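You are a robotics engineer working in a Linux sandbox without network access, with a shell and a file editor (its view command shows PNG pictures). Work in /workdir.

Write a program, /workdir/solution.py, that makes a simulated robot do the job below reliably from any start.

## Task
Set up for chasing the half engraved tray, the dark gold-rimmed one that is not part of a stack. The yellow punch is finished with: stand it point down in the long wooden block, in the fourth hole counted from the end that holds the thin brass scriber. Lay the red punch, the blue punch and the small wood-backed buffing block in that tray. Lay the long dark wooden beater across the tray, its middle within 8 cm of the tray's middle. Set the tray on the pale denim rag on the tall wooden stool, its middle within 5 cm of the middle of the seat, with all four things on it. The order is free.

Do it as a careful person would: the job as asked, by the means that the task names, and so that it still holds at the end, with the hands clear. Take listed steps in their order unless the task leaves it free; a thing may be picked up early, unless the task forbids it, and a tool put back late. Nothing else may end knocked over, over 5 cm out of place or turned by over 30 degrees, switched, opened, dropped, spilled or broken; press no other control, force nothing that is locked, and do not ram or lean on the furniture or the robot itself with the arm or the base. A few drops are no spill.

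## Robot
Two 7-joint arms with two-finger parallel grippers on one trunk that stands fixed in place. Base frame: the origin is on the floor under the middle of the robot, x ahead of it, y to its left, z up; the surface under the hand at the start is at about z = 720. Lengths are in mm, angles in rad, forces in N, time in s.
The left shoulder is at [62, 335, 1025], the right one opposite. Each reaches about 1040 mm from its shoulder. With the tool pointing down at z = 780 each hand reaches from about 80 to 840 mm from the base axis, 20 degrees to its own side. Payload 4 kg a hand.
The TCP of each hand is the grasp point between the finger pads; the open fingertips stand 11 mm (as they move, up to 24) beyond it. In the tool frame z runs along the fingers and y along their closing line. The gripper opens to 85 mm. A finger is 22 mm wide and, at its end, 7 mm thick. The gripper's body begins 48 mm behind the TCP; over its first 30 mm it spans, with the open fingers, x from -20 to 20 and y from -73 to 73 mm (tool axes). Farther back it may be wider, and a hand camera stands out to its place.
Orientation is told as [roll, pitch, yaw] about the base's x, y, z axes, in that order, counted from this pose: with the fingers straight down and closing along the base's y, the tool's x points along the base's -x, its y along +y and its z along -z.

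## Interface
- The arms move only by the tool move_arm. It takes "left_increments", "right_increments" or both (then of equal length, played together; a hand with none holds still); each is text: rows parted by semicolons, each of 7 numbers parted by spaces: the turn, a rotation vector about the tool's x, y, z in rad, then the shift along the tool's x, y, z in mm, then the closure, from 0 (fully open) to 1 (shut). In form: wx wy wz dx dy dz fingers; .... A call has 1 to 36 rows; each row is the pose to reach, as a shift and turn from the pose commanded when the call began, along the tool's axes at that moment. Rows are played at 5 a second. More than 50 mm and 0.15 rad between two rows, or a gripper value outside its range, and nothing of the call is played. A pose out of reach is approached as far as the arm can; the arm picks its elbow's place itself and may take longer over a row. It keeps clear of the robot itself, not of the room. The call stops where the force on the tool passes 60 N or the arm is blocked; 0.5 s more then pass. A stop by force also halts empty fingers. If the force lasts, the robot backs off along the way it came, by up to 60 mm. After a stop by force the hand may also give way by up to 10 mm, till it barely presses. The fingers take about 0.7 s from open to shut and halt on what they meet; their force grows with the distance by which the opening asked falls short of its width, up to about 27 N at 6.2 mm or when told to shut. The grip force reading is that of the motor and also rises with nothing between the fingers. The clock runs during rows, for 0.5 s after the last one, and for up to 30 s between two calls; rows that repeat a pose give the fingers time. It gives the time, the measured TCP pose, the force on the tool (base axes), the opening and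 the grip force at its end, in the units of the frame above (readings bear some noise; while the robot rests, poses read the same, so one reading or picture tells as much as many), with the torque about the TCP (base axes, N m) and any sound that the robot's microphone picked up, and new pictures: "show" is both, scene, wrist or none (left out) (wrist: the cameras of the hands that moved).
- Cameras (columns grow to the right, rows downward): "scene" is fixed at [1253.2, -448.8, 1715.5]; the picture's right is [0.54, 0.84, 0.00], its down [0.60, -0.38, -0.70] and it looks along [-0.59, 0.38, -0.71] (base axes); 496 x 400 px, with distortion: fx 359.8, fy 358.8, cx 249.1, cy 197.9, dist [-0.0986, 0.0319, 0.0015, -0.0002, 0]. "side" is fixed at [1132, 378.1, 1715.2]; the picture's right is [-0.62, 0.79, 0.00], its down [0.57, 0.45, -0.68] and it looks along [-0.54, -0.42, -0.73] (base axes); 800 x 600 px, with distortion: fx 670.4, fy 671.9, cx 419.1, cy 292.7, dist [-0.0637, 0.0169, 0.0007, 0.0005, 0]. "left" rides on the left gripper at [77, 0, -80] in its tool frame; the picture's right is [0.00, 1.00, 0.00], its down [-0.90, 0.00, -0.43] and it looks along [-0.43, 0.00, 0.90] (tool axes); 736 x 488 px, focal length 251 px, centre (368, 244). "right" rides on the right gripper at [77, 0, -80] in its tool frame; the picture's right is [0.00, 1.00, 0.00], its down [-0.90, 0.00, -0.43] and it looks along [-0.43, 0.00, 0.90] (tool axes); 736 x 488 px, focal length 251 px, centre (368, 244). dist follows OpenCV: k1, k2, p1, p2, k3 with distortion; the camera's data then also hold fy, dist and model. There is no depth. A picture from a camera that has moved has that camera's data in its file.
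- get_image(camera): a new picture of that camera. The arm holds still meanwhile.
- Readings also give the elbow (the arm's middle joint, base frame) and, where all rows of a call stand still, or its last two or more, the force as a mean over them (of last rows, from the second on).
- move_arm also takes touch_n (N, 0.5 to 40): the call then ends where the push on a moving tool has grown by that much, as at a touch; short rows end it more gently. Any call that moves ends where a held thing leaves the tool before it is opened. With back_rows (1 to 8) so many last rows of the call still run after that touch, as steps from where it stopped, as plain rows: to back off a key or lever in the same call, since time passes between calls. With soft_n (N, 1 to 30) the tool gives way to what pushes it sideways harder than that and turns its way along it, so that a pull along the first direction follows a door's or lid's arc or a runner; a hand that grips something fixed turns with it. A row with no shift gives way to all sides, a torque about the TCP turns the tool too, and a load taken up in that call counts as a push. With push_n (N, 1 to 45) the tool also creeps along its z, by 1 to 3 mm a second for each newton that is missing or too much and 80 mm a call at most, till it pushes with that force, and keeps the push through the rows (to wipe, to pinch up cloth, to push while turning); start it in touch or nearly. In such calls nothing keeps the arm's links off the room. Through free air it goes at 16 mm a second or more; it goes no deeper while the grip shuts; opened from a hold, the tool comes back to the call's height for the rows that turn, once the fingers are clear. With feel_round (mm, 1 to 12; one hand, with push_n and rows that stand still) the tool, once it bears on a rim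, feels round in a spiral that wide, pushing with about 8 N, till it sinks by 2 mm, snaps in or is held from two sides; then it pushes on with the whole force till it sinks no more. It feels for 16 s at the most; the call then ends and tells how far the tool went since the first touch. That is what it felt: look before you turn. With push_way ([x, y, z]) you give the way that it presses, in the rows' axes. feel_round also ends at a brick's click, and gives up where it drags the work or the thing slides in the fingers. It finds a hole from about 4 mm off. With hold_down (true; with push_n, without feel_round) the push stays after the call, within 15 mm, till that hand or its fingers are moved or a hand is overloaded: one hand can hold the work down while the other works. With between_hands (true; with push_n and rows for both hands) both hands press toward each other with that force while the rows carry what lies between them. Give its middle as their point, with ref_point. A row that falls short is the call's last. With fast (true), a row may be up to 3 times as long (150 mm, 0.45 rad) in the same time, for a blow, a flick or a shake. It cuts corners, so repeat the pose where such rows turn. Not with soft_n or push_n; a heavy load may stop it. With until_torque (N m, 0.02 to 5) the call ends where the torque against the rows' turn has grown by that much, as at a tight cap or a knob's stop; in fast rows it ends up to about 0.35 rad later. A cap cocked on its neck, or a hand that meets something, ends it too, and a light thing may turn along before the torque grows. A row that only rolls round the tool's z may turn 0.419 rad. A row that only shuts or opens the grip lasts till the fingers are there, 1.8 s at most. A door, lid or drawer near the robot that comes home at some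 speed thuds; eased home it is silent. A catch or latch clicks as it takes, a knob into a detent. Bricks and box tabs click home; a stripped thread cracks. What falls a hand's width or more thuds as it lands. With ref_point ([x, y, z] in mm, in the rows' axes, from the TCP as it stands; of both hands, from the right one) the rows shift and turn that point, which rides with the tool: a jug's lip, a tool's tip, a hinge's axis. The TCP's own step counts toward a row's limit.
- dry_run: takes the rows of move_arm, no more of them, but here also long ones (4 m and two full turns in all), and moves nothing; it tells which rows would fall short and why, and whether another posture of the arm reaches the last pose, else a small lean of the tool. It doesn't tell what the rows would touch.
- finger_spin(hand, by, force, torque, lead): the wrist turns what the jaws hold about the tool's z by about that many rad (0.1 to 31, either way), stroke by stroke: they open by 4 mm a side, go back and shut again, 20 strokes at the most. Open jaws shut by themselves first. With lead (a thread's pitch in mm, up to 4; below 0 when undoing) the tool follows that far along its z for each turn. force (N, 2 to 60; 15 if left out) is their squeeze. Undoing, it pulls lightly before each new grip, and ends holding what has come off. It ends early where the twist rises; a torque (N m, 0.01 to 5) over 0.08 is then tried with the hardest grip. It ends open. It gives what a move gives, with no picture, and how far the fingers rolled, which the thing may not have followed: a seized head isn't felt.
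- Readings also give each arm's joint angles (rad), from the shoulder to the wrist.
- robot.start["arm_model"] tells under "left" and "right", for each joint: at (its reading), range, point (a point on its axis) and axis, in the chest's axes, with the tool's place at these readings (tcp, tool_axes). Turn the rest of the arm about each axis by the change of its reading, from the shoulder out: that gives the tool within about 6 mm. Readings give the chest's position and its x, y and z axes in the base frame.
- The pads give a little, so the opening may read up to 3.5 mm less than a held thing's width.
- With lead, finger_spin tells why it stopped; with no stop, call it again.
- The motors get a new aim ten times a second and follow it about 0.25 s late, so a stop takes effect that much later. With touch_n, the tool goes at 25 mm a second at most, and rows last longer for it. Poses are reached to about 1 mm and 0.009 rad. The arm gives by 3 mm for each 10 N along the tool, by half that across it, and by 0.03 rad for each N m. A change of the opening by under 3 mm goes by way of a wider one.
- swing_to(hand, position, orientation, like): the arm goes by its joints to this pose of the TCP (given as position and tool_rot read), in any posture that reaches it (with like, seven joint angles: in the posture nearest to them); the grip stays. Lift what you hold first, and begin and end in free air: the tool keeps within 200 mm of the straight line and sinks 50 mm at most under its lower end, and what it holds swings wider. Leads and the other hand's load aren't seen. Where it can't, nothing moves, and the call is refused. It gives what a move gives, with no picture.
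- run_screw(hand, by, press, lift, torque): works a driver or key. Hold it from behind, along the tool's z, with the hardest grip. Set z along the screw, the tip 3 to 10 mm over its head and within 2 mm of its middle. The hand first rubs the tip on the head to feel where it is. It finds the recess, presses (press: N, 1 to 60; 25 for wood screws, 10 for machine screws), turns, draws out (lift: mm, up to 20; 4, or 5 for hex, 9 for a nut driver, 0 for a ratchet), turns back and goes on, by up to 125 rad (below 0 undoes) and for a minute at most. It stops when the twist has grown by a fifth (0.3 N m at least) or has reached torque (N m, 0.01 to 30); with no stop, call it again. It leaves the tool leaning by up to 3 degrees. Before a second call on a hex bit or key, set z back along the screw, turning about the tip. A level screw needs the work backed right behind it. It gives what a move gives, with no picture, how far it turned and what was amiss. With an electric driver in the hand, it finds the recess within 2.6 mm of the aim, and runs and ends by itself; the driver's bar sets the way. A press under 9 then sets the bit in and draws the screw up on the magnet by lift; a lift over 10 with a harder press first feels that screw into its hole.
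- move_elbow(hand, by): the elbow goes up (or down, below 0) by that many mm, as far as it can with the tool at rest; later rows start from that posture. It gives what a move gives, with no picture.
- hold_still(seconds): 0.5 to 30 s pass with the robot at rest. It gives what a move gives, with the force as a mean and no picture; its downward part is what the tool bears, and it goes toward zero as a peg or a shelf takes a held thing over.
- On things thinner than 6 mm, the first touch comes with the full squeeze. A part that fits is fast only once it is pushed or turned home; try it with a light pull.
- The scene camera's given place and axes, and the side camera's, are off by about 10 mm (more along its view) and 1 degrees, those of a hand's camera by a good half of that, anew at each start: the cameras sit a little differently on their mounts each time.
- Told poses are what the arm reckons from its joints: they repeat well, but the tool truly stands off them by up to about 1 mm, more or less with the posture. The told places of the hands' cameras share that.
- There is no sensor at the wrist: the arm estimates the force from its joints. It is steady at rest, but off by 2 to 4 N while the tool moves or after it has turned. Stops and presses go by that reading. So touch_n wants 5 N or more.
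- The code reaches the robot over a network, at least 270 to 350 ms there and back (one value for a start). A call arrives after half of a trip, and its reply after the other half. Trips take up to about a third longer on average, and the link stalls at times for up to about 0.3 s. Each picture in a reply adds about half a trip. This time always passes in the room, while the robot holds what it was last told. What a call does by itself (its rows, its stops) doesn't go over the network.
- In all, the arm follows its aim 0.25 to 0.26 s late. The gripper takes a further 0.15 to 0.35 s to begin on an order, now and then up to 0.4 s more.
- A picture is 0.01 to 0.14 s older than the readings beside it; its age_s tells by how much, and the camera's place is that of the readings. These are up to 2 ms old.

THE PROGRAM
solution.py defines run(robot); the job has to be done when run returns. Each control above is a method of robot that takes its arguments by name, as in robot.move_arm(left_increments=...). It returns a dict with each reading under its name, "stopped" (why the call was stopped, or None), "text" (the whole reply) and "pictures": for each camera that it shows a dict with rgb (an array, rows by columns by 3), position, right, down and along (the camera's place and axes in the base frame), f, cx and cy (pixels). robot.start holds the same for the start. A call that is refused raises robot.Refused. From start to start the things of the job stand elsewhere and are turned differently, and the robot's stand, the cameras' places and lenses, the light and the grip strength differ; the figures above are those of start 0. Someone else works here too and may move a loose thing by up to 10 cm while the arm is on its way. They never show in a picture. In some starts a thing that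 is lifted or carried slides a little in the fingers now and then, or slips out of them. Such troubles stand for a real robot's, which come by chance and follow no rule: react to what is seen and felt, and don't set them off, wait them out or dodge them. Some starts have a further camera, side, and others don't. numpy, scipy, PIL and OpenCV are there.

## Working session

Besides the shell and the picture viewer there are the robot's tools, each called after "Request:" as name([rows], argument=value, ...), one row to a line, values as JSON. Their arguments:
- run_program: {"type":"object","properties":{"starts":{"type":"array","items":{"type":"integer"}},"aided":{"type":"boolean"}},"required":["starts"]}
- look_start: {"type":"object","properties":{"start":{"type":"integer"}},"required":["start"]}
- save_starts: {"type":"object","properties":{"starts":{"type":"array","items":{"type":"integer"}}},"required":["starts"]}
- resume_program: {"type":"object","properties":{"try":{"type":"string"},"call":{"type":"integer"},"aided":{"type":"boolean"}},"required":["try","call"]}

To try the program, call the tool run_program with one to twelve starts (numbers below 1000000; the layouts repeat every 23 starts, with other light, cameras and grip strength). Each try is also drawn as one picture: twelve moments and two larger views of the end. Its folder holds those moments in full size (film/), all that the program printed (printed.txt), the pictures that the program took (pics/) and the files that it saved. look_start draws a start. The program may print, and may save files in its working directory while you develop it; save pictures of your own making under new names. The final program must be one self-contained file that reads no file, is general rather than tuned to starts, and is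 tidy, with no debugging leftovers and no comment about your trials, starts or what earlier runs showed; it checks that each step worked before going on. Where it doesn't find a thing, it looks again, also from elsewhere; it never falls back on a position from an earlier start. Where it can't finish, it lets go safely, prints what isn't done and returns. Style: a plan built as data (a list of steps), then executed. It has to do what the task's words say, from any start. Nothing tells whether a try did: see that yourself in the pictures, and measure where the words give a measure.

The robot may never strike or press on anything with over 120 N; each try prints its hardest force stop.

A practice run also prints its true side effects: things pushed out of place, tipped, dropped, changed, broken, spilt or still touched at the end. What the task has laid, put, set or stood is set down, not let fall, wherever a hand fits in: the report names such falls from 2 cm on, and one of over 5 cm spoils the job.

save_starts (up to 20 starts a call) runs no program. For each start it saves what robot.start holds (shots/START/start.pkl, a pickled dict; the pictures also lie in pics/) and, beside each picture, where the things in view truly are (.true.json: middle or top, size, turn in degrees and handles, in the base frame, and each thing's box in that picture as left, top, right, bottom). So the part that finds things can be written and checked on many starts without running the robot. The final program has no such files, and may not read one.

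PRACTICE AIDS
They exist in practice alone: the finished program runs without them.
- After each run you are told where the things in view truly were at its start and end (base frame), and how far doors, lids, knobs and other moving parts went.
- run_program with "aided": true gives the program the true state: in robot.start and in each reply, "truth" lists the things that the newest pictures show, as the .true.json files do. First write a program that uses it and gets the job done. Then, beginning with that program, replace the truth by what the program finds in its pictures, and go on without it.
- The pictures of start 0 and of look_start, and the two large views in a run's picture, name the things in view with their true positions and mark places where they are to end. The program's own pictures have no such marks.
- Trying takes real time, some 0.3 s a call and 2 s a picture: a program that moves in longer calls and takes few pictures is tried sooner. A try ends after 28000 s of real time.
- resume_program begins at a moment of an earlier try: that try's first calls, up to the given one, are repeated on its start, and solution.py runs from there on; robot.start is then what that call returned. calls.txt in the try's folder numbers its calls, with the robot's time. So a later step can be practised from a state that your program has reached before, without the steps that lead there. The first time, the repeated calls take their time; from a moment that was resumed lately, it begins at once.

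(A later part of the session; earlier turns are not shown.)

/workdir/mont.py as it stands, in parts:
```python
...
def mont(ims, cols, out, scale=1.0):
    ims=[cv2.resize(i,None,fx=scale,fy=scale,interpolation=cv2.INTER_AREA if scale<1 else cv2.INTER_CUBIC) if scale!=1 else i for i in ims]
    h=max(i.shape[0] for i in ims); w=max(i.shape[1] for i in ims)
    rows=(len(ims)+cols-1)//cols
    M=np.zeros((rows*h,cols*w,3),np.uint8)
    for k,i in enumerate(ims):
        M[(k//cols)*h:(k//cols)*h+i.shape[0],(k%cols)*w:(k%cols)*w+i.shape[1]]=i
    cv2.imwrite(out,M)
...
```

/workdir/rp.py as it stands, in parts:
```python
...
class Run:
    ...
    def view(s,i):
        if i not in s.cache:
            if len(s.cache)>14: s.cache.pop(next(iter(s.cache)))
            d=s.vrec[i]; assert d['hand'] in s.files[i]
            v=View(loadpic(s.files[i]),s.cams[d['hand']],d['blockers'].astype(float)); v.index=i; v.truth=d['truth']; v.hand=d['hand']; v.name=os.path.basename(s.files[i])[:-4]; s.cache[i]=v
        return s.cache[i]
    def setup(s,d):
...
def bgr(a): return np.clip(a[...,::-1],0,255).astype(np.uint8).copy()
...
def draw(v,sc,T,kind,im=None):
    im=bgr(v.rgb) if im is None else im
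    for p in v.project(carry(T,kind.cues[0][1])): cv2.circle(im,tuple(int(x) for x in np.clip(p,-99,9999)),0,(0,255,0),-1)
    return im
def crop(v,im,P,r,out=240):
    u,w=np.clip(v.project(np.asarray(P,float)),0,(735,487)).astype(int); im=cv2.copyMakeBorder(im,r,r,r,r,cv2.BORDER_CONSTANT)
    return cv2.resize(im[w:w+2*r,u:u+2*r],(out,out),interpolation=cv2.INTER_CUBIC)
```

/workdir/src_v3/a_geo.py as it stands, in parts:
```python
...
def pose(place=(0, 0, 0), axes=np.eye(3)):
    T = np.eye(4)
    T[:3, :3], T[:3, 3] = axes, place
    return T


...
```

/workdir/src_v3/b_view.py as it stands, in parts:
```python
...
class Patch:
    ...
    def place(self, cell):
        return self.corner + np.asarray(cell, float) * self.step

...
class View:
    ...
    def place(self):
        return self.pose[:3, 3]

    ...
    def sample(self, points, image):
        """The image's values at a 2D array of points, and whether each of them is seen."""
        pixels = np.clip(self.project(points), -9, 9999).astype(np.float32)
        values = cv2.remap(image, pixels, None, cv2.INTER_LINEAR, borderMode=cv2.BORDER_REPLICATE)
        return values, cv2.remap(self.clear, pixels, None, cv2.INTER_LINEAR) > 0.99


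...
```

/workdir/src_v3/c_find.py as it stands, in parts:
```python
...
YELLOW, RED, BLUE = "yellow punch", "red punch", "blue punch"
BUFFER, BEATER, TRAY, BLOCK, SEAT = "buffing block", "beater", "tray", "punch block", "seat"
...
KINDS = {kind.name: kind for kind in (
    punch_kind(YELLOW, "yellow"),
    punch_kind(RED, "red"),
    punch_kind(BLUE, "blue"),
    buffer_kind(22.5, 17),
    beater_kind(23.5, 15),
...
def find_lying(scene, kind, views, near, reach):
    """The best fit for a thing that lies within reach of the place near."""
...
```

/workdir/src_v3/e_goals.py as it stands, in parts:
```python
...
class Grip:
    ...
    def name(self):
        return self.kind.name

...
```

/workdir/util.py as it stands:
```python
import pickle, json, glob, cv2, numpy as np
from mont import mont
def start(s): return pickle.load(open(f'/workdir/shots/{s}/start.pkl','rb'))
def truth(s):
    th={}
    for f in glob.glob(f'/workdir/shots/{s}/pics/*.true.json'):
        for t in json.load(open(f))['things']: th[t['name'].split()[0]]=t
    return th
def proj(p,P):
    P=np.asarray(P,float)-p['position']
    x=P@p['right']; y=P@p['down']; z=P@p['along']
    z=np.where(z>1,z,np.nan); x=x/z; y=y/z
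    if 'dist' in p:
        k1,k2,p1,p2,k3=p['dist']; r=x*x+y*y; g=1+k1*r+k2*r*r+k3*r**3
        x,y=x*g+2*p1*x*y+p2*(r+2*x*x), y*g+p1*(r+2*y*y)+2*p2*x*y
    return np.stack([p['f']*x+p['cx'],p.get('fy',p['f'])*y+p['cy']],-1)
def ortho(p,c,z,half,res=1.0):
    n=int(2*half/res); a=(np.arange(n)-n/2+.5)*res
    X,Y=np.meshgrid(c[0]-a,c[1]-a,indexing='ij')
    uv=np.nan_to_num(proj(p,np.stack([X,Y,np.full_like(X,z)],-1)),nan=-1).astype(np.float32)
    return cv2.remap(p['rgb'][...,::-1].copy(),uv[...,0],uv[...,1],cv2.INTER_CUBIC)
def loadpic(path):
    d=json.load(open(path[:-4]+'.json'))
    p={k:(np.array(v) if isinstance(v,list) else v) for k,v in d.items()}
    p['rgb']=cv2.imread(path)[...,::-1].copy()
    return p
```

```bash
cd /workdir; sed -n '333,373p;472,560p' runs/017_start16/log.txt | grep -E "spot (red|blue)|pic|STEP|SETB|CLOSE" | sed -E 's/ +/ /g; s/(yel|woo|fel)\[[^]]*\]\/[^ ]*//g' | cut -c1-170 | head -70
```

```text
STEP blue punch cpu=55
 #174 pic left  red[ 554. -123. 738.]/82.0/89 hal[539. -23. 748.]/-91.0/5 blu[ 536. -135. 740.]/-94.0/92  
 spot red pu MISSING 0.00 
 spot blue p MISSING 0.00 
 #176 pic left  red[ 554. -123. 738.]/82.0/89 hal[539. -23. 748.]/-91.0/5 blu[ 536. -135. 740.]/-94.0/92  
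 spot blue p MISSING 0.00 
 spot blue p MISSING 0.00 
 #178 pic left  red[ 554. -123. 738.]/82.0/89 hal[539. -23. 748.]/-91.0/5 blu[ 536. -135. 740.]/-94.0/92  
 spot red pu MISSING 0.00 
 spot blue p MISSING 0.00 
 spot blue p MISSING 0.00 
 #180 pic left  red[ 554. -123. 738.]/82.0/89 hal[539. -23. 748.]/-91.0/5 blu[ 536. -135. 740.]/-94.0/92  
 spot red pu MISSING 0.00 
 spot blue p MISSING 0.00 
 spot blue p MISSING 0.00 
 #183 pic right  red[ 554. -123. 738.]/82.0/89 hal[539. -23. 748.]/-91.0/5 blu[ 536. -135. 740.]/-94.0/92  
 spot blue p ok 0.51 [ 519.3 -170. 766.8] 167 err=[-16.7 -35. 26.8] yaw 0
SETBACK no hand can bring the blue punch to its place
STEP red punch cpu=71
 #216 pic left  red[ 554. -123. 738.]/82.0/89 hal[539. -23. 748.]/-91.0/5 blu[ 536. -135. 740.]/-94.0/92  
 spot red pu MISSING 0.00 
 spot blue p MISSING 0.00 
 #218 pic left  red[ 554. -123. 738.]/82.0/89 hal[539. -23. 748.]/-91.0/5 blu[ 536. -135. 740.]/-94.0/92  
 spot red pu MISSING 0.00 
 spot blue p MISSING 0.00 
 spot red pu MISSING 0.00 
 #220 pic left  red[ 554. -123. 738.]/82.0/89 hal[539. -23. 748.]/-91.0/5 blu[ 536. -135. 740.]/-94.0/92  
 spot red pu MISSING 0.00 
 spot blue p MISSING 0.00 
 spot red pu MISSING 0.00 
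 #222 pic left  red[ 554. -123. 738.]/82.0/89 hal[539. -23. 748.]/-91.0/5 blu[ 536. -135. 740.]/-94.0/92  
 spot red pu MISSING 0.00 
 spot blue p MISSING 0.00 
 spot red pu MISSING 0.00 
 #224 pic right  red[ 554. -123. 738.]/82.0/89 hal[539. -23. 748.]/-91.0/5 blu[ 536. -135. 740.]/-94.0/92  
 spot red pu MISSING 0.00 
 #226 pic left  red[ 554. -123. 738.]/82.0/89 hal[539. -23. 748.]/-91.0/5 blu[ 536. -135. 740.]/-94.0/92  
 spot red pu ok 0.43 [356.9 554.6 726.5] 97 err=[-197.1 677.6 -11.5] yaw 15
 #229 pic left  red[ 554. -123. 738.]/82.0/89 hal[539. -23. 748.]/-91.0/5 blu[ 536. -135. 740.]/-94.0/92  
 spot red pu ok 0.92 [392. 481.4 726.5] -172 err=[-162. 604.4 -11.5] yaw -74
SETBACK the red punch is not where it was seen before
STEP red punch cpu=75
 #231 pic left  red[ 554. -123. 738.]/82.0/89 hal[539. -23. 748.]/-91.0/5 blu[ 536. -135. 740.]/-94.0/92  
 spot red pu ok 0.96 [446. 559.3 726.5] 119 err=[-108. 682.3 -11.5] yaw 37
SETBACK the red punch is not where it was seen before
STEP red punch cpu=79
 #234 pic left  red[ 554. -123. 738.]/82.0/89 hal[539. -23. 748.]/-91.0/5 blu[ 536. -135. 740.]/-94.0/92  
 spot red pu ok 1.04 [417.6 522.1 726.5] -73 err=[-136.4 645.1 -11.5] yaw 25
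SETBACK the red punch is not where it was seen before
STEP red punch cpu=84
 #236 pic left  red[ 554. -123. 738.]/82.0/89 hal[539. -23. 748.]/-91.0/5 blu[ 536. -135. 740.]/-94.0/92  
 spot red pu ok 1.00 [409.7 510. 726.5] 21 err=[-144.3 633. -11.5] yaw -61
SETBACK the red punch is not where it was seen before
STEP red punch cpu=88
 #239 pic left  red[ 554. -123. 738.]/82.0/89 hal[539. -23. 748.]/-91.0/5 blu[ 536. -135. 740.]/-94.0/92  
 spot red pu ok 0.68 [409.1 570. 726.5] 15 err=[-144.9 693. -11.5] yaw -67
SETBACK the red punch is not where it was seen before
STEP red punch cpu=91
 #241 pic left  red[ 554. -123. 738.]/82.0/89 hal[539. -23. 748.]/-91.0/5 blu[ 536. -135. 740.]/-94.0/92  
 spot red pu ok 0.75 [413.4 551.8 726.5] 14 err=[-140.6 674.8 -11.5] yaw -68
 CLOSE red punch False tool-grasp [ 2.4 0.5 27.5] z [ 0. -0.1 -100. ]
SETBACK the fingers did not get the red punch
STEP red punch cpu=93
 #248 pic left  red[ 554. -123. 738.]/82.0/89 hal[539. -23. 748.]/-91.0/5 blu[ 536. -135. 740.]/-94.0/92  
 spot red pu ok 0.65 [417.1 535.3 726.5] 112 err=[-136.9 658.3 -11.5] yaw 30
```

```bash
cd /workdir; cat src/c_find.py
```

```text
# ------------------------------------------------------------------ the things
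# A thing's frame has its origin in the middle, x along its length (toward a punch's point) and z up.

YELLOW, RED, BLUE = "yellow punch", "red punch", "blue punch"
BUFFER, BEATER, TRAY, BLOCK, SEAT = "buffing block", "beater", "tray", "punch block", "seat"
PUNCHES = (YELLOW, RED, BLUE)
THINGS = (TRAY, BLOCK, *PUNCHES, BUFFER, BEATER)    # what others rest on comes first

HOLES = np.linspace(-100, 100, 6)       # along the block, from the scriber's end
HOLE_DEPTH = 34.0
TRAY_RADIUS, TRAY_FLOOR_RADIUS = 161.0, 105.0
TRAY_PROFILE = ((0, 105, 127, 152, 161), (-10, -10, -5, 16, 21))     # radius, height of the inner face


def area(xs, ys, z=0.0):
    return np.array([(x, y, z) for x in xs for y in ys], float)


def span(half, step):
    return np.linspace(-half, half, int(2 * half / step) + 1)


def outline(half_x, half_y, offsets, step, z=0.0):
    """Points along a rectangle's sides, moved outward by each of the offsets."""
    sides = [area(span(half_x, step), (-half_y - d, half_y + d), z) for d in offsets]
    ends = [area((-half_x - d, half_x + d), span(half_y, step), z) for d in offsets]
    return np.vstack(sides + ends)


def rings(radii, z, count=72):
    return np.array([heading(a) * r + UP * z for r in radii for a in np.arange(count) * 360 / count])


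def spheres(points, radius):
    return np.column_stack([points, np.full(len(points), radius)])


@dataclass(frozen=True, eq=False)
class Kind:
    """The shape and looks of a thing as it lies."""
    name: str
    half: tuple         # half of the length, width and height
    cues: tuple         # (look, points in the thing's frame, weight); the first one marks the thing
    body: np.ndarray    # spheres that fill it
    least: float = 0.5  # the lowest score at which it counts as seen


def punch_kind(name, colour):
    sleeve = span(20, 2.5) + 3.5
    return Kind(name, (48, 6.5, 6.5), (
        (colour, area(sleeve, span(5.5, 1.3)), 1.0),
        (colour, area(sleeve, (-10.5, -9, -7.5, 7.5, 9, 10.5)), -0.6),
        (colour, area((-24, -22, -20, 27, 29, 31), (-4, 0, 4)), -0.4),
        ("light", area(range(-42, -22, 3), (-2.5, 0, 2.5)), -0.35),
        ("light", area(range(29, 42, 2), (-1.5, 0, 1.5)), 0.25),
    ), spheres(area(span(42, 7), [0]), 6.3), least=0.4)


def filling(half, radius):
    """Spheres that fill a box."""
    return spheres(np.array(list(itertools.product(*(span(h - radius, 1.2 * radius) if h - radius > 0.6 * radius else
                                                     np.unique([radius - h, h - radius]) for h in half)))), radius)


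def buffer_kind(width, height):
    return Kind(BUFFER, (35, width, height), (
        ("wood", area(span(33, 4), span(width - 1.5, 3), height - 9), 1.0),
        ("wood", outline(35, width, (2, 5, 8), 5, height - 9), -1.0),
    ), filling((35, width, height), 9), least=0.55)


def beater_kind(width, height):
    z = height - 12
    return Kind(BEATER, (179, width, height), (
        ("brown", area(span(168, 8), span(width - 3.5, 5), z), 1.0),
        ("brown", area(span(165, 10), np.outer((-1, 1), width + vec(2.5, 5.5, 9.5)).ravel(), z), -0.6),
        ("brown", area((-192, -187, -182, 182, 187, 192), (-10, 0, 10), z), -0.2),
        ("brown", area((-176, -171, -166, 166, 171, 176), (-10, 0, 10), z), 0.2),
    ), filling((179, width, height), 15), least=0.6)


def around_holes(points):
    return np.vstack([points + (x, 0, 0) for x in HOLES])


KINDS = {kind.name: kind for kind in (
    punch_kind(YELLOW, "yellow"),
    punch_kind(RED, "red"),
    punch_kind(BLUE, "blue"),
    buffer_kind(22.5, 17),
    beater_kind(23.5, 15),
    Kind(BLOCK, (130, 36, 21), (
        ("wood", area(span(126, 9), (-33, -25, -15, 15, 25, 33), 21), 0.6),
        ("wood", area(span(126, 9), (-43, -39, 39, 43), 21), -0.2),
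        ("wood", area((-160, -150, -140, -134, 134, 140, 150, 160), span(30, 10), 21), -0.3),
        ("wood", area((-126, -120, -114, 114, 120, 126), span(30, 10), 21), 0.3),
        ("dark", around_holes(outline(6, 6, (1.5, 0, -3), 4, 21)), 0.8),
        ("dark", around_holes(outline(6, 6, (3.5, 5), 4, 21)), -0.8),
    ), np.empty((0, 4)), least=0.85),
    Kind(TRAY, (161, 161, 21), (
        ("gold", np.vstack([rings([155], 17), rings([157.5], 19), rings([160], 20)]), 1.0),
        ("gold", rings((163, 165), 20), -0.7),
        ("gold", rings((144, 148), 11), -0.3),
    ), np.vstack([spheres(rings([r], z, 48), 8) for r, z in ((153, 13), (122, -3), (85, -12.5))]), least=0.15),
)}

# Other ways in which a thing may come to lie when it falls.
TUMBLED = {
    BUFFER: [buffer_kind(17, 22.5)],
    BEATER: [beater_kind(15, 23.5)],
}


def standing(T):
    return T[2, 0] < -0.7


def upright(place, facing):
    """The frame of a punch that stands point down, its z toward the bearing `facing`."""
    return pose(place, about("z", facing) @ about("y", 90))


def box_distance(T, half):
    def distance(points):
        out = np.abs(carry(inverse(T), points)) - half
        return np.linalg.norm(np.maximum(out, 0), axis=-1) + np.minimum(out.max(axis=-1), 0)
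    return distance


def post_distance(centre, radius, top):
    """Distance to something round that reaches up to top(r) at the radius r."""
    def distance(points):
        r = np.linalg.norm(points[..., :2] - centre[:2], axis=-1)
        out, above = r - radius, points[..., 2] - top(r)
        return np.hypot(np.maximum(out, 0), np.maximum(above, 0)) + np.minimum(np.maximum(out, above), 0)
    return distance


def spheres_distance(balls):
    tree = cKDTree(balls[:, :3])

    def distance(points):
        gaps, nearest = tree.query(points, k=3)
        return (gaps - balls[nearest, 3]).min(axis=-1)
    return distance


class Scene:
    """Where things are believed to be."""

    def __init__(self):
        self.poses = {}
        self.kinds = dict(KINDS)
        self.scores = {}            # of the sightings that the poses come from
        self.doubtful = set()       # things whose pose a look has yet to confirm
        self.fallen = set()         # things that have slipped from the fingers and not been set down since
        self.block_read = False     # whether the block's frame is known to point away from the scriber
        self.tools = []             # frames, in the block's frame, of the other tools that stand in it
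        self.seat_half = None       # half of the seat's length and width
        self.stacks = []            # (x, y, top) of the stacks of trays
        self.bare = None            # a place on the table that is free of anything but the tray

    def knows(self, name):
        return name in self.poses and name not in self.doubtful

    def place(self, name):
        return self.poses[name][:3, 3]

    def riders(self):
        """The things that go along when the tray is lifted."""
        return [name for name in (*PUNCHES, BUFFER, BEATER)
                if name in self.poses and flat_distance(self.place(name), self.place(TRAY)) < TRAY_RADIUS - 15]

    def hole(self, number):
        """The middle of a hole's mouth, counted from 1 at the scriber's end."""
        return carry(self.poses[BLOCK], (HOLES[number - 1], 0, KINDS[BLOCK].half[2]))

    def ground(self, name, xy):
        """The height of what the named thing could lie on at these places."""
        points = np.concatenate([xy, np.zeros_like(xy[..., :1])], axis=-1)
        height = np.full(xy.shape[:-1], TABLE)
        supports = {TRAY: [SEAT], BLOCK: [], BUFFER: [SEAT, TRAY], BEATER: [SEAT, TRAY]}
        for support in supports.get(name, [BLOCK, SEAT, TRAY]):
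            if support in self.poses:
                T, half = self.poses[support], (*self.seat_half, 0) if support == SEAT else KINDS[support].half
                local = carry(inverse(T), points)
                if support == TRAY:
                    r = np.linalg.norm(local[..., :2], axis=-1)
                    height = np.where(r < TRAY_RADIUS + 2, T[2, 3] + np.interp(r, *TRAY_PROFILE), height)
                else:
                    height = np.where((np.abs(local[..., :2]) < half[:2]).all(axis=-1), T[2, 3] + half[2], height)
        return height

    def resting(self, kind, spots):
        """The poses in which a thing would lie at these spots (x, y, yaw)."""
        name, (length, _, thickness) = kind.name, kind.half
        along = np.linspace(0.1, 1, 30) * (length - 4 if name not in (TRAY, BLOCK) else 1)
        ahead = np.column_stack([np.cos(np.radians(spots[:, 2])), np.sin(np.radians(spots[:, 2]))])
        props = []
        for side in (-1, 1):
            heights = self.ground(name, spots[:, None, :2] + side * along[:, None] * ahead[:, None])
            props.append((along[np.argmax(heights + 1e-3 * along, axis=1)], heights.max(axis=1)))
        (back, low), (front, high) = props
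        slope = np.clip((high - low) / (back + front), -0.6, 0.6)
        poses = levels(spots, low + slope * back + thickness)
        poses[:, :3, :3] = poses[:, :3, :3] @ Rotation.from_rotvec(np.outer(-np.arctan(slope), (0, 1, 0))).as_matrix()
        return poses

    def obstacles(self):
        """Distance functions of everything that is known to stand in the way, by name."""
        found = {"table": lambda points: points[..., 2] - TABLE}
        for name, T in self.poses.items():
            if name == TRAY:
                found[name] = post_distance(T[:3, 3], TRAY_RADIUS, lambda r, z=T[2, 3]: z + np.interp(r, *TRAY_PROFILE))
            elif name == SEAT:
                found[name] = box_distance(shifted(T, -400 * UP), (*np.add(self.seat_half, (20, 60)), 400))
            else:
                found[name] = box_distance(T, self.kinds[name].half)
        for i, tool in enumerate(self.tools):
            found[f"tool {i}"] = box_distance(self.poses[BLOCK] @ tool, (45, 7, 7))
        for i, stack in enumerate(self.stacks):
            found[f"stack {i}"] = post_distance(stack, TRAY_RADIUS + 25, lambda r, z=stack[2]: z + 15)
        return found


# ------------------------------------------------------------------ finding things

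def levels(spots, heights):
    poses = np.tile(np.eye(4), (len(spots), 1, 1))
    poses[:, :3, :3] = Rotation.from_rotvec(np.outer(np.radians(spots[:, 2]), UP)).as_matrix()
    poses[:, :2, 3], poses[:, 2, 3] = spots[:, :2], heights
    return poses


def scores(cues, poses, views):
    """How well the cues fit the views at each of the poses. What is mostly hidden scores less."""
    total, visible = 0.0, None
    for look, points, weight in cues:
        places = np.einsum("mij,nj->mni", poses[:, :3, :3], points) + poses[:, None, :3, 3]
        samples = [view.sample(places, view.look(look)) for view in views]
        count = sum(seen.sum(axis=1) for _, seen in samples)
        total = total + weight * sum((values * seen).sum(axis=1) for values, seen in samples) / np.maximum(count, 1)
        if visible is None:
            visible = np.any([seen for _, seen in samples], axis=0).mean(axis=1)
    return total * ramp(visible, 0.3, 0.6)


def climb(score, start, steps, rounds=40):
    """A pattern search for the best score near start."""
    moves = np.array(list(itertools.product(*[(0, -1, 1) if s else (0,) for s in steps]))) * steps
    best, scale = np.array(start, float), 1.0
    for _ in range(rounds):
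        tried = score(best + scale * moves)
        pick = int(np.argmax(tried))
        best = best + scale * moves[pick]
        scale *= 0.5 if pick == 0 else 1.0
        if scale < 0.04:
            break
    return best, float(tried[pick])


def look_map(views, look, points):
    """A look, averaged over the views that see each of the points."""
    samples = [view.sample(points, view.look(look)) for view in views]
    return (sum(values * seen for values, seen in samples) / np.maximum(sum(seen for _, seen in samples), 1)).astype(np.float32)


def summits(values, patch, count, apart):
    """The places of the highest local maxima of a map."""
    cells = np.argwhere((values == ndimage.maximum_filter(values, int(apart / patch.step) | 1)) & (values > 0.08))
    return patch.place(cells[np.argsort(-values[tuple(cells.T)])[:count]])


def rim_map(views, patch, z):
    """For each place, how much of a gold rim goes round it at the height z."""
    n = int(TRAY_RADIUS / patch.step) + 2
    ring = ramp(np.abs(np.hypot(*(np.indices((2 * n + 1,) * 2) - n)) * patch.step - 157), 4 + patch.step, 3)
    return cv2.filter2D(look_map(views, "gold", patch.at_height(z)), -1, ring / ring.sum(), borderType=cv2.BORDER_CONSTANT)


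Sighting = collections.namedtuple("Sighting", "score kind pose")


def find_lying(scene, kind, views, near, reach):
    """The best fit for a thing that lies within reach of the place near."""
    name, (length, width, thickness) = kind.name, kind.half
    patch = Patch(near, np.add(reach, length), 3.0 if name in PUNCHES else 4.0)
    if name == TRAY:
        supports = {TABLE, scene.place(SEAT)[2] if SEAT in scene.poses else TABLE}
        likely = np.max([rim_map(views, patch, z + 40) for z in supports], axis=0)
        yaws, slides, steps = [0], np.zeros(1), (3, 3, 0)
    else:
        look, points, _ = kind.cues[0]
        marked = look_map(views, look, patch.at_height(scene.ground(name, patch.xy) + thickness + points[0, 2]))
        likely = blur(marked, 0.8 * width / patch.step) - blur(marked, 2 * width / patch.step)
        yaws = np.arange(0, 360 if name in PUNCHES else 180, 6 if length > 100 else 15)
        step = min(0.5 * width, 6)
        slides, steps = vec(*fanned(0, 2.5, int(length / 2.5))), (step, step, np.degrees(step / length))
    spots = np.array([[(*xy, yaw) for yaw in yaws] for xy in summits(likely, patch, 30, 30)])
    if not len(spots):
        return Sighting(0.0, kind, None)
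    block = scene.obstacles().get(BLOCK) if name != BLOCK else None

    def score(tried):
        poses = scene.resting(kind, tried)
        beyond = np.maximum(np.abs(tried[:, :2] - near[:2]) - reach, 0).sum(axis=1)
        in_block = block(poses[:, :3, 3]) < 0 if block else 0
        return scores(kind.cues, poses, views) - 0.5 * (np.abs(poses[:, 2, 0]) + in_block) - 0.004 * beyond

    def settle(spot):
        for _ in range(2):
            line = spot + np.outer(slides, heading(spot[2]))
            spot, best = climb(score, line[np.argmax(score(line))], steps)
        return spot, best

    first = score(spots.reshape(-1, 3)).reshape(spots.shape[:2])
    seeds = [spots[i, first[i].argmax()] for i in np.argsort(-first.max(axis=1))[:4]]
    if name in scene.poses:
        seeds.append(vec(*scene.place(name)[:2], bearing(scene.poses[name][:3, 0])))
    spot, best = max(map(settle, seeds), key=lambda fit: fit[1])
    return Sighting(best, kind, scene.resting(kind, spot[None])[0])


def find_standing(scene, kind, view):
    """The best fit for a punch that stands, or leans, in one of the block's holes."""
    cues = [(look, points[points[:, 0] < 8], weight) for look, points, weight in kind.cues[:4]]

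    def fit(pivot):
        frame = upright((0, 0, kind.half[0] - HOLE_DEPTH + 7), bearing(view.place - pivot))

        def leaned(tried):
            poses = np.tile(pose(pivot), (len(tried), 1, 1))
            poses[:, :3, :3] = Rotation.from_rotvec(tried[:, :2] @ np.eye(2, 3), degrees=True).as_matrix()
            poses[:, :2, 3] += tried[:, 2:]
            return poses @ frame

        def score(tried):
            return scores(cues, leaned(tried), [view]) + 0.15 - tried ** 2 @ (0.0002, 0.0002, 0.006, 0.006)

        found, best = climb(score, np.zeros(4), (5, 5, 1.5, 1.5), rounds=9)
        return Sighting(best, kind, leaned(found[None])[0])

    numbers = range(2 if scene.block_read else 1, len(HOLES) + 1)      # the first hole holds the scriber
    return max((fit(scene.hole(number) - 7 * UP) for number in numbers), key=lambda sighting: sighting.score)


def find(scene, name, views, near, reach):
    """The sighting of a thing that the views show near that place, or None."""
    kinds = [KINDS[name], *TUMBLED.get(name, [])] if name in scene.fallen else [scene.kinds[name]]
    fits = [find_lying(scene, kind, views, near, reach) for kind in kinds]
    if name in PUNCHES and BLOCK in scene.poses and flat_distance(scene.place(BLOCK), near) < np.max(reach) + 130:
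        fits += [find_standing(scene, KINDS[name], view) for view in views]
    best = max(fits, key=lambda fit: fit.score)
    return best if best.score > best.kind.least else None


def agree(name, A, B):
    """Whether two sightings of a thing differ by no more than their errors."""
    if standing(A) or standing(B):
        return standing(A) and standing(B) and flat_distance(A[:3, 3], B[:3, 3]) < 15
    in_line = abs(A[:3, 0] @ B[:3, 0]) > np.cos(np.radians(3 if name == BLOCK else 12))
    return flat_distance(A[:3, 3], B[:3, 3]) < (9 if name == TRAY else 6) and (in_line or name == TRAY)


def in_plain_view(scene, name, view):
    """Whether a thing, where it is believed to be, would be near and all but unhidden in the view."""
    marks = carry(scene.poses[name], scene.kinds[name].cues[0][1][::3])
    toward = view.place - scene.place(name)
    if np.linalg.norm(toward) > 470 or unit(toward)[2] < 0.6:
        return False
    seen = view.sample(marks[None], view.grey)[1][0]
    if standing(scene.poses[name]):
        return seen.all() and 0.8 < unit(toward)[2] < 0.98
    sight_lines = marks + np.linspace(0.04, 1, 40)[:, None, None] * (view.place - marks)
    for other, distance in scene.obstacles().items():
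        if other != name:
            seen &= distance(sight_lines).min(axis=0) > 0
    return seen.mean() > 0.8


def read_block(scene, views):
    """Points the block's frame away from the scriber's end and notes the other tools in it.
    False if the scriber cannot be told in these views."""
    def tool_in(x, lean):
        return pose((x, 0, 21 - HOLE_DEPTH), turn(np.radians([*lean, 0]))) @ upright((0, 0, 79), 0)

    leans = [lean for lean in itertools.product(range(-21, 22, 3), repeat=2) if np.hypot(*lean) < 23]
    shaft = area(span(35, 5), [0])
    ends = []
    for x in (HOLES[0], HOLES[-1]):
        frames = np.array([tool_in(x, lean) for lean in leans])
        brass = [scores([("brass", shaft, 1.0)], scene.poses[BLOCK] @ frames, [view]) for view in views]
        agreed = np.mean(brass, axis=0)
        ends.append((agreed.max(), frames[agreed.argmax()]))
    (weak, _), (strong, scriber) = sorted(ends, key=lambda end: end[0])
    if strong < 0.25 or strong < 1.6 * weak:
        return False
    if scriber[0, 3] > 0:
        scene.poses[BLOCK], scriber = scene.poses[BLOCK] @ level((0, 0, 0), 180), level((0, 0, 0), 180) @ scriber
    scene.tools = [scriber]
    for number in range(2, len(HOLES) + 1):
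        mouth = level(scene.hole(number), bearing(scene.poses[BLOCK][:3, 0]))[None]
        empty = max(scores([("dark", area(span(5, 2), span(5, 2)), 1.0)], mouth, [view])[0] for view in views)
        known = any(flat_distance(scene.place(n), mouth[0, :3, 3]) < 15 for n in PUNCHES if n in scene.poses)
        if empty < 0.7 and not known:
            scene.tools.append(upright((HOLES[number - 1], 0, 39), 0))
    return True


def find_stacks(views):
    """The tall stacks of trays, as (x, y, top)."""
    patch, rims = Patch((600, 0), (550, 1100), 6.0), []
    for z in np.arange(TABLE + 100, TABLE + 450, 7):
        cell, score = peak_of(rim_map(views, patch, z))
        rims.append((score, *patch.place(cell), z))
    least, stacks = max(0.2, 0.7 * max(rims)[0]), []
    for score, *place in reversed(rims):
        if score > least and all(flat_distance(place, other) > TRAY_RADIUS for other in stacks):
            stacks.append(vec(*place))
    return stacks


def denim_patches(views):
    """The middles of denim-coloured patches that stand high above the table, placed by stereo."""
    for view in views:
        denim = cv2.erode((view.look("denim") * view.clear > 0.7).astype(np.uint8), np.ones((7, 7), np.uint8))
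        count, labels, stats, _ = cv2.connectedComponentsWithStats(denim)
        for label in sorted(range(1, count), key=lambda i: -stats[i, cv2.CC_STAT_AREA])[:3]:
            rows, columns = np.nonzero(cv2.dilate((labels == label).astype(np.uint8), np.ones((9, 9), np.uint8)))
            pixels = np.column_stack([columns, rows])[None, ::1 + len(rows) // 3000]
            own = view.grey[pixels[..., 1], pixels[..., 0]]

            def agreement(z):
                samples = [other.sample(view.on_plane(pixels, z), other.grey) for other in views if other is not view]
                return max(np.corrcoef(own[seen], grey[seen])[0, 1] if seen.mean() > 0.5 else 0 for grey, seen in samples)

            if len(rows) > 1500 and view.rays(pixels)[..., 2].max() < -0.1:
                z = max(np.arange(TABLE + 150, view.place[2] - 100, 4.0), key=agreement, default=TABLE)
                z = max(z + span(4, 0.5), key=agreement)
                if agreement(z) > 0.6:
                    yield view.on_plane(pixels, z)[0].mean(axis=0)


def find_seat(views):
    """The top of the stool and its half sizes, from the bare wood round the rag; or None."""
    for rag in denim_patches(views):
        patch = Patch(rag, 380, 2.0)

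        def agreed(look):
            samples = [view.sample(patch.at_height(rag[2]), view.look(look)) for view in views]
            least = np.min([np.where(seen, values, 1) for values, seen in samples], axis=0)
            return (least > 0.45) & (sum(seen for _, seen in samples) >= 2)

        wood = agreed("brown")
        top = cv2.morphologyEx((wood | agreed("denim")).astype(np.uint8), cv2.MORPH_CLOSE, np.ones((5, 5), np.uint8))
        top = cv2.morphologyEx(top, cv2.MORPH_OPEN, cv2.getStructuringElement(cv2.MORPH_ELLIPSE, (15, 15)))
        labels = cv2.connectedComponents(top)[1]
        wood &= (labels == labels[patch.shape[0] // 2, patch.shape[1] // 2]) & (labels > 0)
        if wood.sum() * patch.step ** 2 > 8000:
            middle, (length, width), yaw = cv2.minAreaRect(patch.xy[wood].astype(np.float32))
            if length < width:
                length, width, yaw = width, length, yaw + 90
            if width > 150 and length < 480:
                return level((*middle, rag[2]), yaw), (length / 2, width / 2)
    return None
```

```bash
cd /workdir; ls runs/017_start16/pics | grep -E "^2(29|31|34|16)" ; cat rp.py mont.py; cat src/b_view.py
```

```text
216_left.json
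216_left.png
234_left.json
234_left.png
# replay of recorded spots
import glob, json, os, time, sys, re, pickle
exec(''.join(open(f).read() for f in sorted(glob.glob('/workdir/src/[a-c]_*.py'))))
from util import loadpic
from mont import mont
np.set_printoptions(precision=1,suppress=True,linewidth=170)
KEY = {YELLOW: 'yellow', RED: 'red', BLUE: 'blue', BUFFER: 'felt', BEATER: 'wooden', TRAY: 'half'}
class Run:
    def __init__(s,run):
        s.run=run; s.vrec=[]; s.spots=[]; s.cams={h:Camera() for h in ('left','right')}; s.cache={}
        f=open(f'/workdir/runs/{run}/rec.pkl','rb')
        while True:
            try: k,d=pickle.load(f)
            except EOFError: break
            if k=='view': s.vrec.append(d)
            elif k=='spot': s.spots.append(d)
        s.files=sorted(glob.glob(f'/workdir/runs/{run}/pics/*_left.png')+glob.glob(f'/workdir/runs/{run}/pics/*_right.png'))
        for d in s.vrec: s.cams[d['hand']].table_colour=d['colour']
    def view(s,i):
        if i not in s.cache:
            if len(s.cache)>14: s.cache.pop(next(iter(s.cache)))
            d=s.vrec[i]; assert d['hand'] in s.files[i]
            v=View(loadpic(s.files[i]),s.cams[d['hand']],d['blockers'].astype(float)); v.index=i; v.truth=d['truth']; v.hand=d['hand']; v.name=os.path.basename(s.files[i])[:-4]; s.cache[i]=v
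        return s.cache[i]
    def setup(s,d):
        if any((s.cams[h].mount!=m).any() for h,m in d['mounts'].items()): s.cache={}
        for h,m in d['mounts'].items(): s.cams[h].mount[:]=m
        sc=Scene(); vars(sc).update(pickle.loads(pickle.dumps(d['scene'])))
        dz=720-vars(sc).pop('table',720)
        for k in sc.poses:
            if k!=SEAT: sc.poses[k][2,3]+=dz
        for n,h in d['halves'].items():
            sc.kinds[n]=next((k for k in [KINDS[n],*TUMBLED.get(n,[])] if k.half==h),KINDS[n])
        return sc,[s.view(i) for i in d['views']]
def bgr(a): return np.clip(a[...,::-1],0,255).astype(np.uint8).copy()
def top(v,c,z,half,step):
    P=Patch(c,half,step); im,seen=v.sample(P.at_height(z),v.rgb); im=im.copy(); im[~seen]=im[~seen]*0.5+vec(70,0,70)
    return bgr(im)
def draw(v,sc,T,kind,im=None):
    im=bgr(v.rgb) if im is None else im
    for p in v.project(carry(T,kind.cues[0][1])): cv2.circle(im,tuple(int(x) for x in np.clip(p,-99,9999)),0,(0,255,0),-1)
    return im
def crop(v,im,P,r,out=240):
    u,w=np.clip(v.project(np.asarray(P,float)),0,(735,487)).astype(int); im=cv2.copyMakeBorder(im,r,r,r,r,cv2.BORDER_CONSTANT)
    return cv2.resize(im[w:w+2*r,u:u+2*r],(out,out),interpolation=cv2.INTER_CUBIC)
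import sys, cv2, numpy as np
def mont(ims, cols, out, scale=1.0):
    ims=[cv2.resize(i,None,fx=scale,fy=scale,interpolation=cv2.INTER_AREA if scale<1 else cv2.INTER_CUBIC) if scale!=1 else i for i in ims]
    h=max(i.shape[0] for i in ims); w=max(i.shape[1] for i in ims)
    rows=(len(ims)+cols-1)//cols
    M=np.zeros((rows*h,cols*w,3),np.uint8)
    for k,i in enumerate(ims):
        M[(k//cols)*h:(k//cols)*h+i.shape[0],(k%cols)*w:(k%cols)*w+i.shape[1]]=i
    cv2.imwrite(out,M)
if __name__=='__main__':
    out=sys.argv[1]; cols=int(sys.argv[2]); sc=float(sys.argv[3])
    mont([cv2.imread(f) for f in sys.argv[4:]],cols,out,sc)
# ------------------------------------------------------------------ pictures

TABLE = 720.0   # the height of its top


class Patch:
    """A level grid of places, onto which pictures are mapped as seen from straight above."""

    def __init__(self, centre, half, step):
        self.step = step
        counts = np.ceil(np.broadcast_to(half, 2) / step).astype(int)
        self.corner = vec(centre[0], centre[1]) - counts * step
        self.shape = tuple(2 * counts + 1)
        self.xy = self.place(np.moveaxis(np.indices(self.shape), 0, -1))

    def place(self, cell):
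        return self.corner + np.asarray(cell, float) * self.step

    def at_height(self, z):
        return np.dstack([self.xy, np.broadcast_to(z, self.shape)])


def ramp(values, start, end):
    return np.clip((values - start) / (end - start), 0, 1)


# How well a pixel fits each look, from log(red / green), log(green / blue) and log brightness,
# all three counted from the table's colour.
LOOKS = {
    "yellow": lambda rg, gb, light: ramp(gb, 0.35, 0.9) * ramp(rg, 0.7, 0.45) * ramp(light + gb.clip(0.9, 1.7), 0.1, 0.4),
    "red": lambda rg, gb, light: ramp(rg, 0.45, 1.0) * ramp(gb, 0.4, 0.1),
    "blue": lambda rg, gb, light: ramp(rg + gb, -0.45, -0.9) * ramp(light, 0.1, -0.2),
    "gold": lambda rg, gb, light: ramp(gb, 0.12, 0.5) * ramp(rg, 0.7, 0.45),
    "wood": lambda rg, gb, light: ramp(rg, 0.09, 0.17) * ramp(gb, 0.03, 0.13) * ramp(rg + gb, 0.85, 0.6),
    "brown": lambda rg, gb, light: ramp(rg - 0.35 * gb, 0.02, 0.07) * ramp(rg, 0.4, 0.25) * ramp(light, -1.2, -0.85),
    "denim": lambda rg, gb, light: ramp(rg, -0.03, -0.07) * ramp(gb, -0.02, -0.07) * ramp(light, -0.4, -0.1),
    "brass": lambda rg, gb, light: ramp(gb, 0.3, 0.55) * ramp(rg, 0.7, 0.45),
    "dark": lambda rg, gb, light: ramp(light, -0.55, -1.2),
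    "light": lambda rg, gb, light: ramp(light, -0.9, 0.2),
}


@dataclass(eq=False)
class Camera:
    """What is learnt about a hand camera: its offset from the told mount, and its colour cast."""
    mount: np.ndarray = field(default_factory=lambda: np.zeros(6))
    table_colour: np.ndarray = None


class View:
    """A picture from a hand camera. Its pose follows the mount correction as that is refined."""

    def __init__(self, picture, camera, blockers):
        axes = np.column_stack([picture[k] for k in ("right", "down", "along")])
        self.told = pose(picture["position"], Rotation.from_matrix(axes).as_matrix())
        self.camera, self.blockers, self.looks = camera, blockers, {}
        self.focal, self.centre = picture["f"], vec(picture["cx"], picture["cy"])
        self.rgb = np.asarray(picture["rgb"], np.float32) + 4
        self.grey = np.log(self.rgb.mean(axis=2))
        self.mask()
        if camera.table_colour is None:
            colours, seen = self.sample(Patch((500, 0), (250, 500), 5).at_height(TABLE), self.rgb)
            camera.table_colour = np.median(colours[seen], axis=0)

    @property
    def pose(self):
        return self.told @ pose(self.camera.mount[:3], turn(self.camera.mount[3:]))

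    @property
    def place(self):
        return self.pose[:3, 3]

    def mask(self):
        """Marks as unseen the pixels that the robot's own spheres cover."""
        height, width = self.rgb.shape[:2]
        rays = self.rays(np.dstack(np.meshgrid(np.arange(1.5, width, 4), np.arange(1.5, height, 4))))
        rays /= np.linalg.norm(rays, axis=2, keepdims=True)
        toward, radii = self.blockers[:, :3] - self.place, self.blockers[:, 3] + 3
        tangents = (toward ** 2).sum(axis=1) - radii ** 2
        outside = tangents > 30 ** 2
        clear = (rays @ toward[outside].T < np.sqrt(tangents[outside])).all(axis=2)
        self.clear = cv2.resize(cv2.erode(clear.astype(np.float32), np.ones((3, 3))), (width, height))

    def rays(self, pixels):
        T = self.pose
        return (np.asarray(pixels) - self.centre) / self.focal @ T[:3, :2].T + T[:3, 2]

    def project(self, points):
        local = carry(inverse(self.pose), points)
        return self.centre + self.focal * local[..., :2] / np.maximum(local[..., 2:], 1e-3)

    def on_plane(self, pixels, z):
        """Where the rays through these pixels meet the height z."""
        place, rays = self.place, self.rays(pixels)
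        return place + rays * ((z - place[2]) / rays[..., 2])[..., None]

    def look(self, name):
        if name not in self.looks:
            r, g, b = np.moveaxis(np.log(blur(self.rgb, 0.7) / self.camera.table_colour), 2, 0)
            self.looks[name] = blur(LOOKS[name](r - g, g - b, (r + g + b) / 3), 0.7)
        return self.looks[name]

    def sample(self, points, image):
        """The image's values at a 2D array of points, and whether each of them is seen."""
        pixels = np.clip(self.project(points), -9, 9999).astype(np.float32)
        values = cv2.remap(image, pixels, None, cv2.INTER_LINEAR, borderMode=cv2.BORDER_REPLICATE)
        return values, cv2.remap(self.clear, pixels, None, cv2.INTER_LINEAR) > 0.99


def blur(image, sigma):
    return cv2.GaussianBlur(np.asarray(image, np.float32), (0, 0), sigma)


def peak_of(scores):
    """The best cell of a score map, to a fraction of a cell, and its score."""
    cell = np.unravel_index(np.argmax(scores), scores.shape)
    fine = vec(*cell)
    for axis, step in enumerate(np.eye(2, dtype=int)):
        if 0 < cell[axis] < scores.shape[axis] - 1:
            a, b, c = (scores[tuple(cell + k * step)] for k in (-1, 0, 1))
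            fine[axis] += 0.5 * (a - c) / min(a - 2 * b + c, -1e-9)
    return fine, float(scores[cell])


def grain(view, patch):
    """The fine texture of the table top, free of shading, and where it is seen."""
    grey, seen = view.sample(patch.at_height(TABLE), view.grey)
    return np.clip(blur(grey, 0.8) - blur(grey, 5), -0.06, 0.06), seen


def shared_pixels(views, reach):
    """For each two views, the pixels in which they show the same places of the table top."""
    patch, size = Patch((560, 0), (380, 720), 2.0), 14
    maps, edge = [grain(view, patch) for view in views], size + reach
    whole = [ndimage.minimum_filter(seen, 2 * size + 9, mode="constant") for _, seen in maps]
    cells = list(itertools.product(*(range(edge, n - edge, 16) for n in patch.shape)))
    for a, b in itertools.combinations(range(len(views)), 2):
        places = []
        for i, j in cells:
            if whole[a][i, j] and whole[b][i, j]:
                piece = maps[a][0][i - size:i + size + 1, j - size:j + size + 1]
                around = maps[b][0][i - edge:i + edge + 1, j - edge:j + edge + 1]
                cell, score = peak_of(cv2.matchTemplate(around, piece, cv2.TM_CCOEFF_NORMED))
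                if score > 0.7 and np.abs(cell - reach).max() < reach - 0.5:
                    places.append([[*patch.place((i, j)), TABLE], [*patch.place(cell - reach + (i, j)), TABLE]])
        if places:
            yield [(views[v], views[v].project(np.array(places)[:, k])) for k, v in enumerate((a, b))]


def calibrate(views):
    """Corrects the camera mounts until all views agree on the table top."""
    mounts = [camera.mount for camera in dict.fromkeys(view.camera for view in views)]
    units = vec(1, 1, 1, 0.002, 0.002, 0.002)

    def misfit(x, matches):
        for mount, values in zip(mounts, x.reshape(-1, 6)):
            mount[:] = values * units
        gaps = [(a.on_plane(u, TABLE) - b.on_plane(v, TABLE))[:, :2].ravel() for (a, u), (b, v) in matches]
        return np.concatenate([*gaps, x / 8])

    x = np.concatenate([mount / units for mount in mounts])
    for reach, scales in ((16, (5.0, 1.5)), (4, (0.7,))):
        matches = list(shared_pixels(views, reach))
        for scale in scales:
            x = optimize.least_squares(misfit, x, args=(matches,), loss="cauchy", f_scale=scale, max_nfev=25).x
        misfit(x, matches)
    for view in views:
        view.mask()
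```

```bash
cd /workdir; cat > t23.py <<'E'
from rp import *
R=Run('017_start16'); ims=[]
for d in R.spots:
    if d['name']==RED:
        sc,vs=R.setup(d)
        if vs[0].name[:3] in ('216','217','218','230','231','234','236','237') and len(ims)<4 and (not ims or last!=vs[0].name):
            last=vs[0].name; print(last); ims.append(bgr(vs[0].rgb))
mont(ims,2,'v/a.png',0.9)
E
python t23.py
```

```text
216_left
218_left
```

View /workdir/v/a.png

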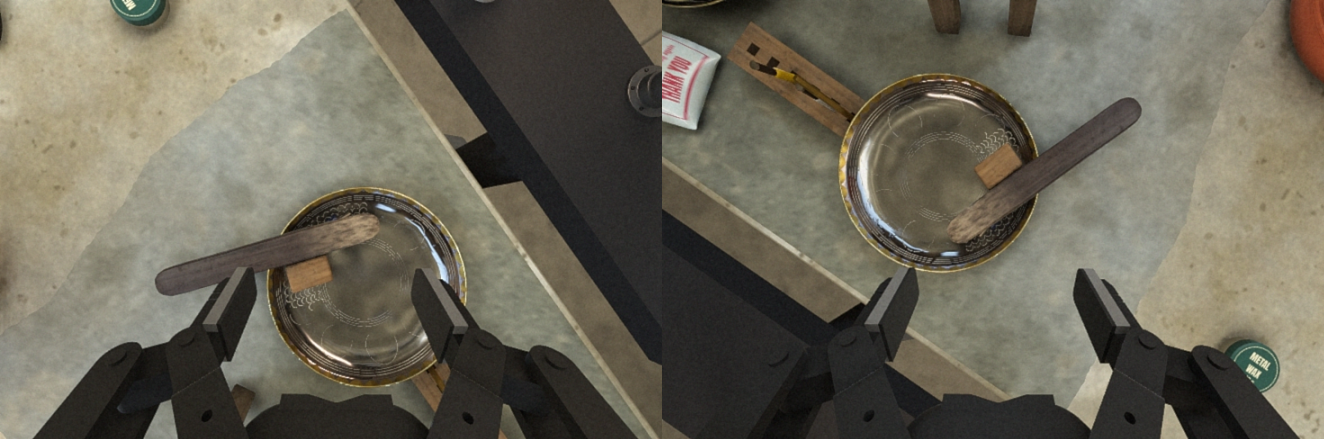

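```bash
cd /workdir; cat > t24.py <<'E'
from rp import *
# red punch vs. bag
runs=sys.argv[1:]; ims=[]
for run in runs:
    R=Run(run); d=next(d for d in R.spots if d['name']==RED and len(d['views'])==4)
    sc,vs=R.setup(d); C=sc.place(TRAY); bag=C+(-146,595,0)
    a=find_lying(sc,KINDS[RED],vs,C+(-188,220,0),100); b=find_lying(sc,KINDS[RED],vs,bag,110)
    out=[]
    d=[d for d in R.spots if d['name']==RED and len(d['views'])==1 and d['views'][0]>0][0]
    for i in range(len(R.vrec)):
        if i>(14 if run!='017_start16' else 60): break
        sc,_=R.setup(d); sc.poses.pop(RED,None); v=R.view(i)
        if v.sample(np.array([[bag]]),v.grey)[1].all() and np.linalg.norm(v.place-bag)<600:
            f=find_lying(sc,KINDS[RED],[v],bag,110); out.append(f.score)
            if f.score>0.4 and len(ims)<24:
                ims.append(crop(v,draw(v,sc,f.pose,f.kind),f.pose[:3,3],60,200))
    print(run,'true %.2f bag %.2f'%(a.score,b.score),' '.join('%.2f'%s for s in out))
if ims: mont(ims,6,'v/a.png')
E
python t24.py 017_start16 017_start11 017_start18 017_start21 016_start1 016_start13 016_start17 016_start20
```

```text
017_start16 true 0.83 bag 0.22 0.56 0.56 0.71 1.00 0.92 0.95 1.03 0.76 0.63 0.75
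017_start11 true 0.89 bag 0.23 0.56 0.73 0.51
017_start18 true 0.85 bag 0.29 0.52 0.78
017_start21 true 0.82 bag 0.17 0.58
016_start1 true 0.83 bag 0.18 0.74 0.49
016_start13 true 0.87 bag 0.25 0.48
016_start17 true 0.85 bag 0.23 
016_start20 true 0.87 bag 0.16 0.48
```

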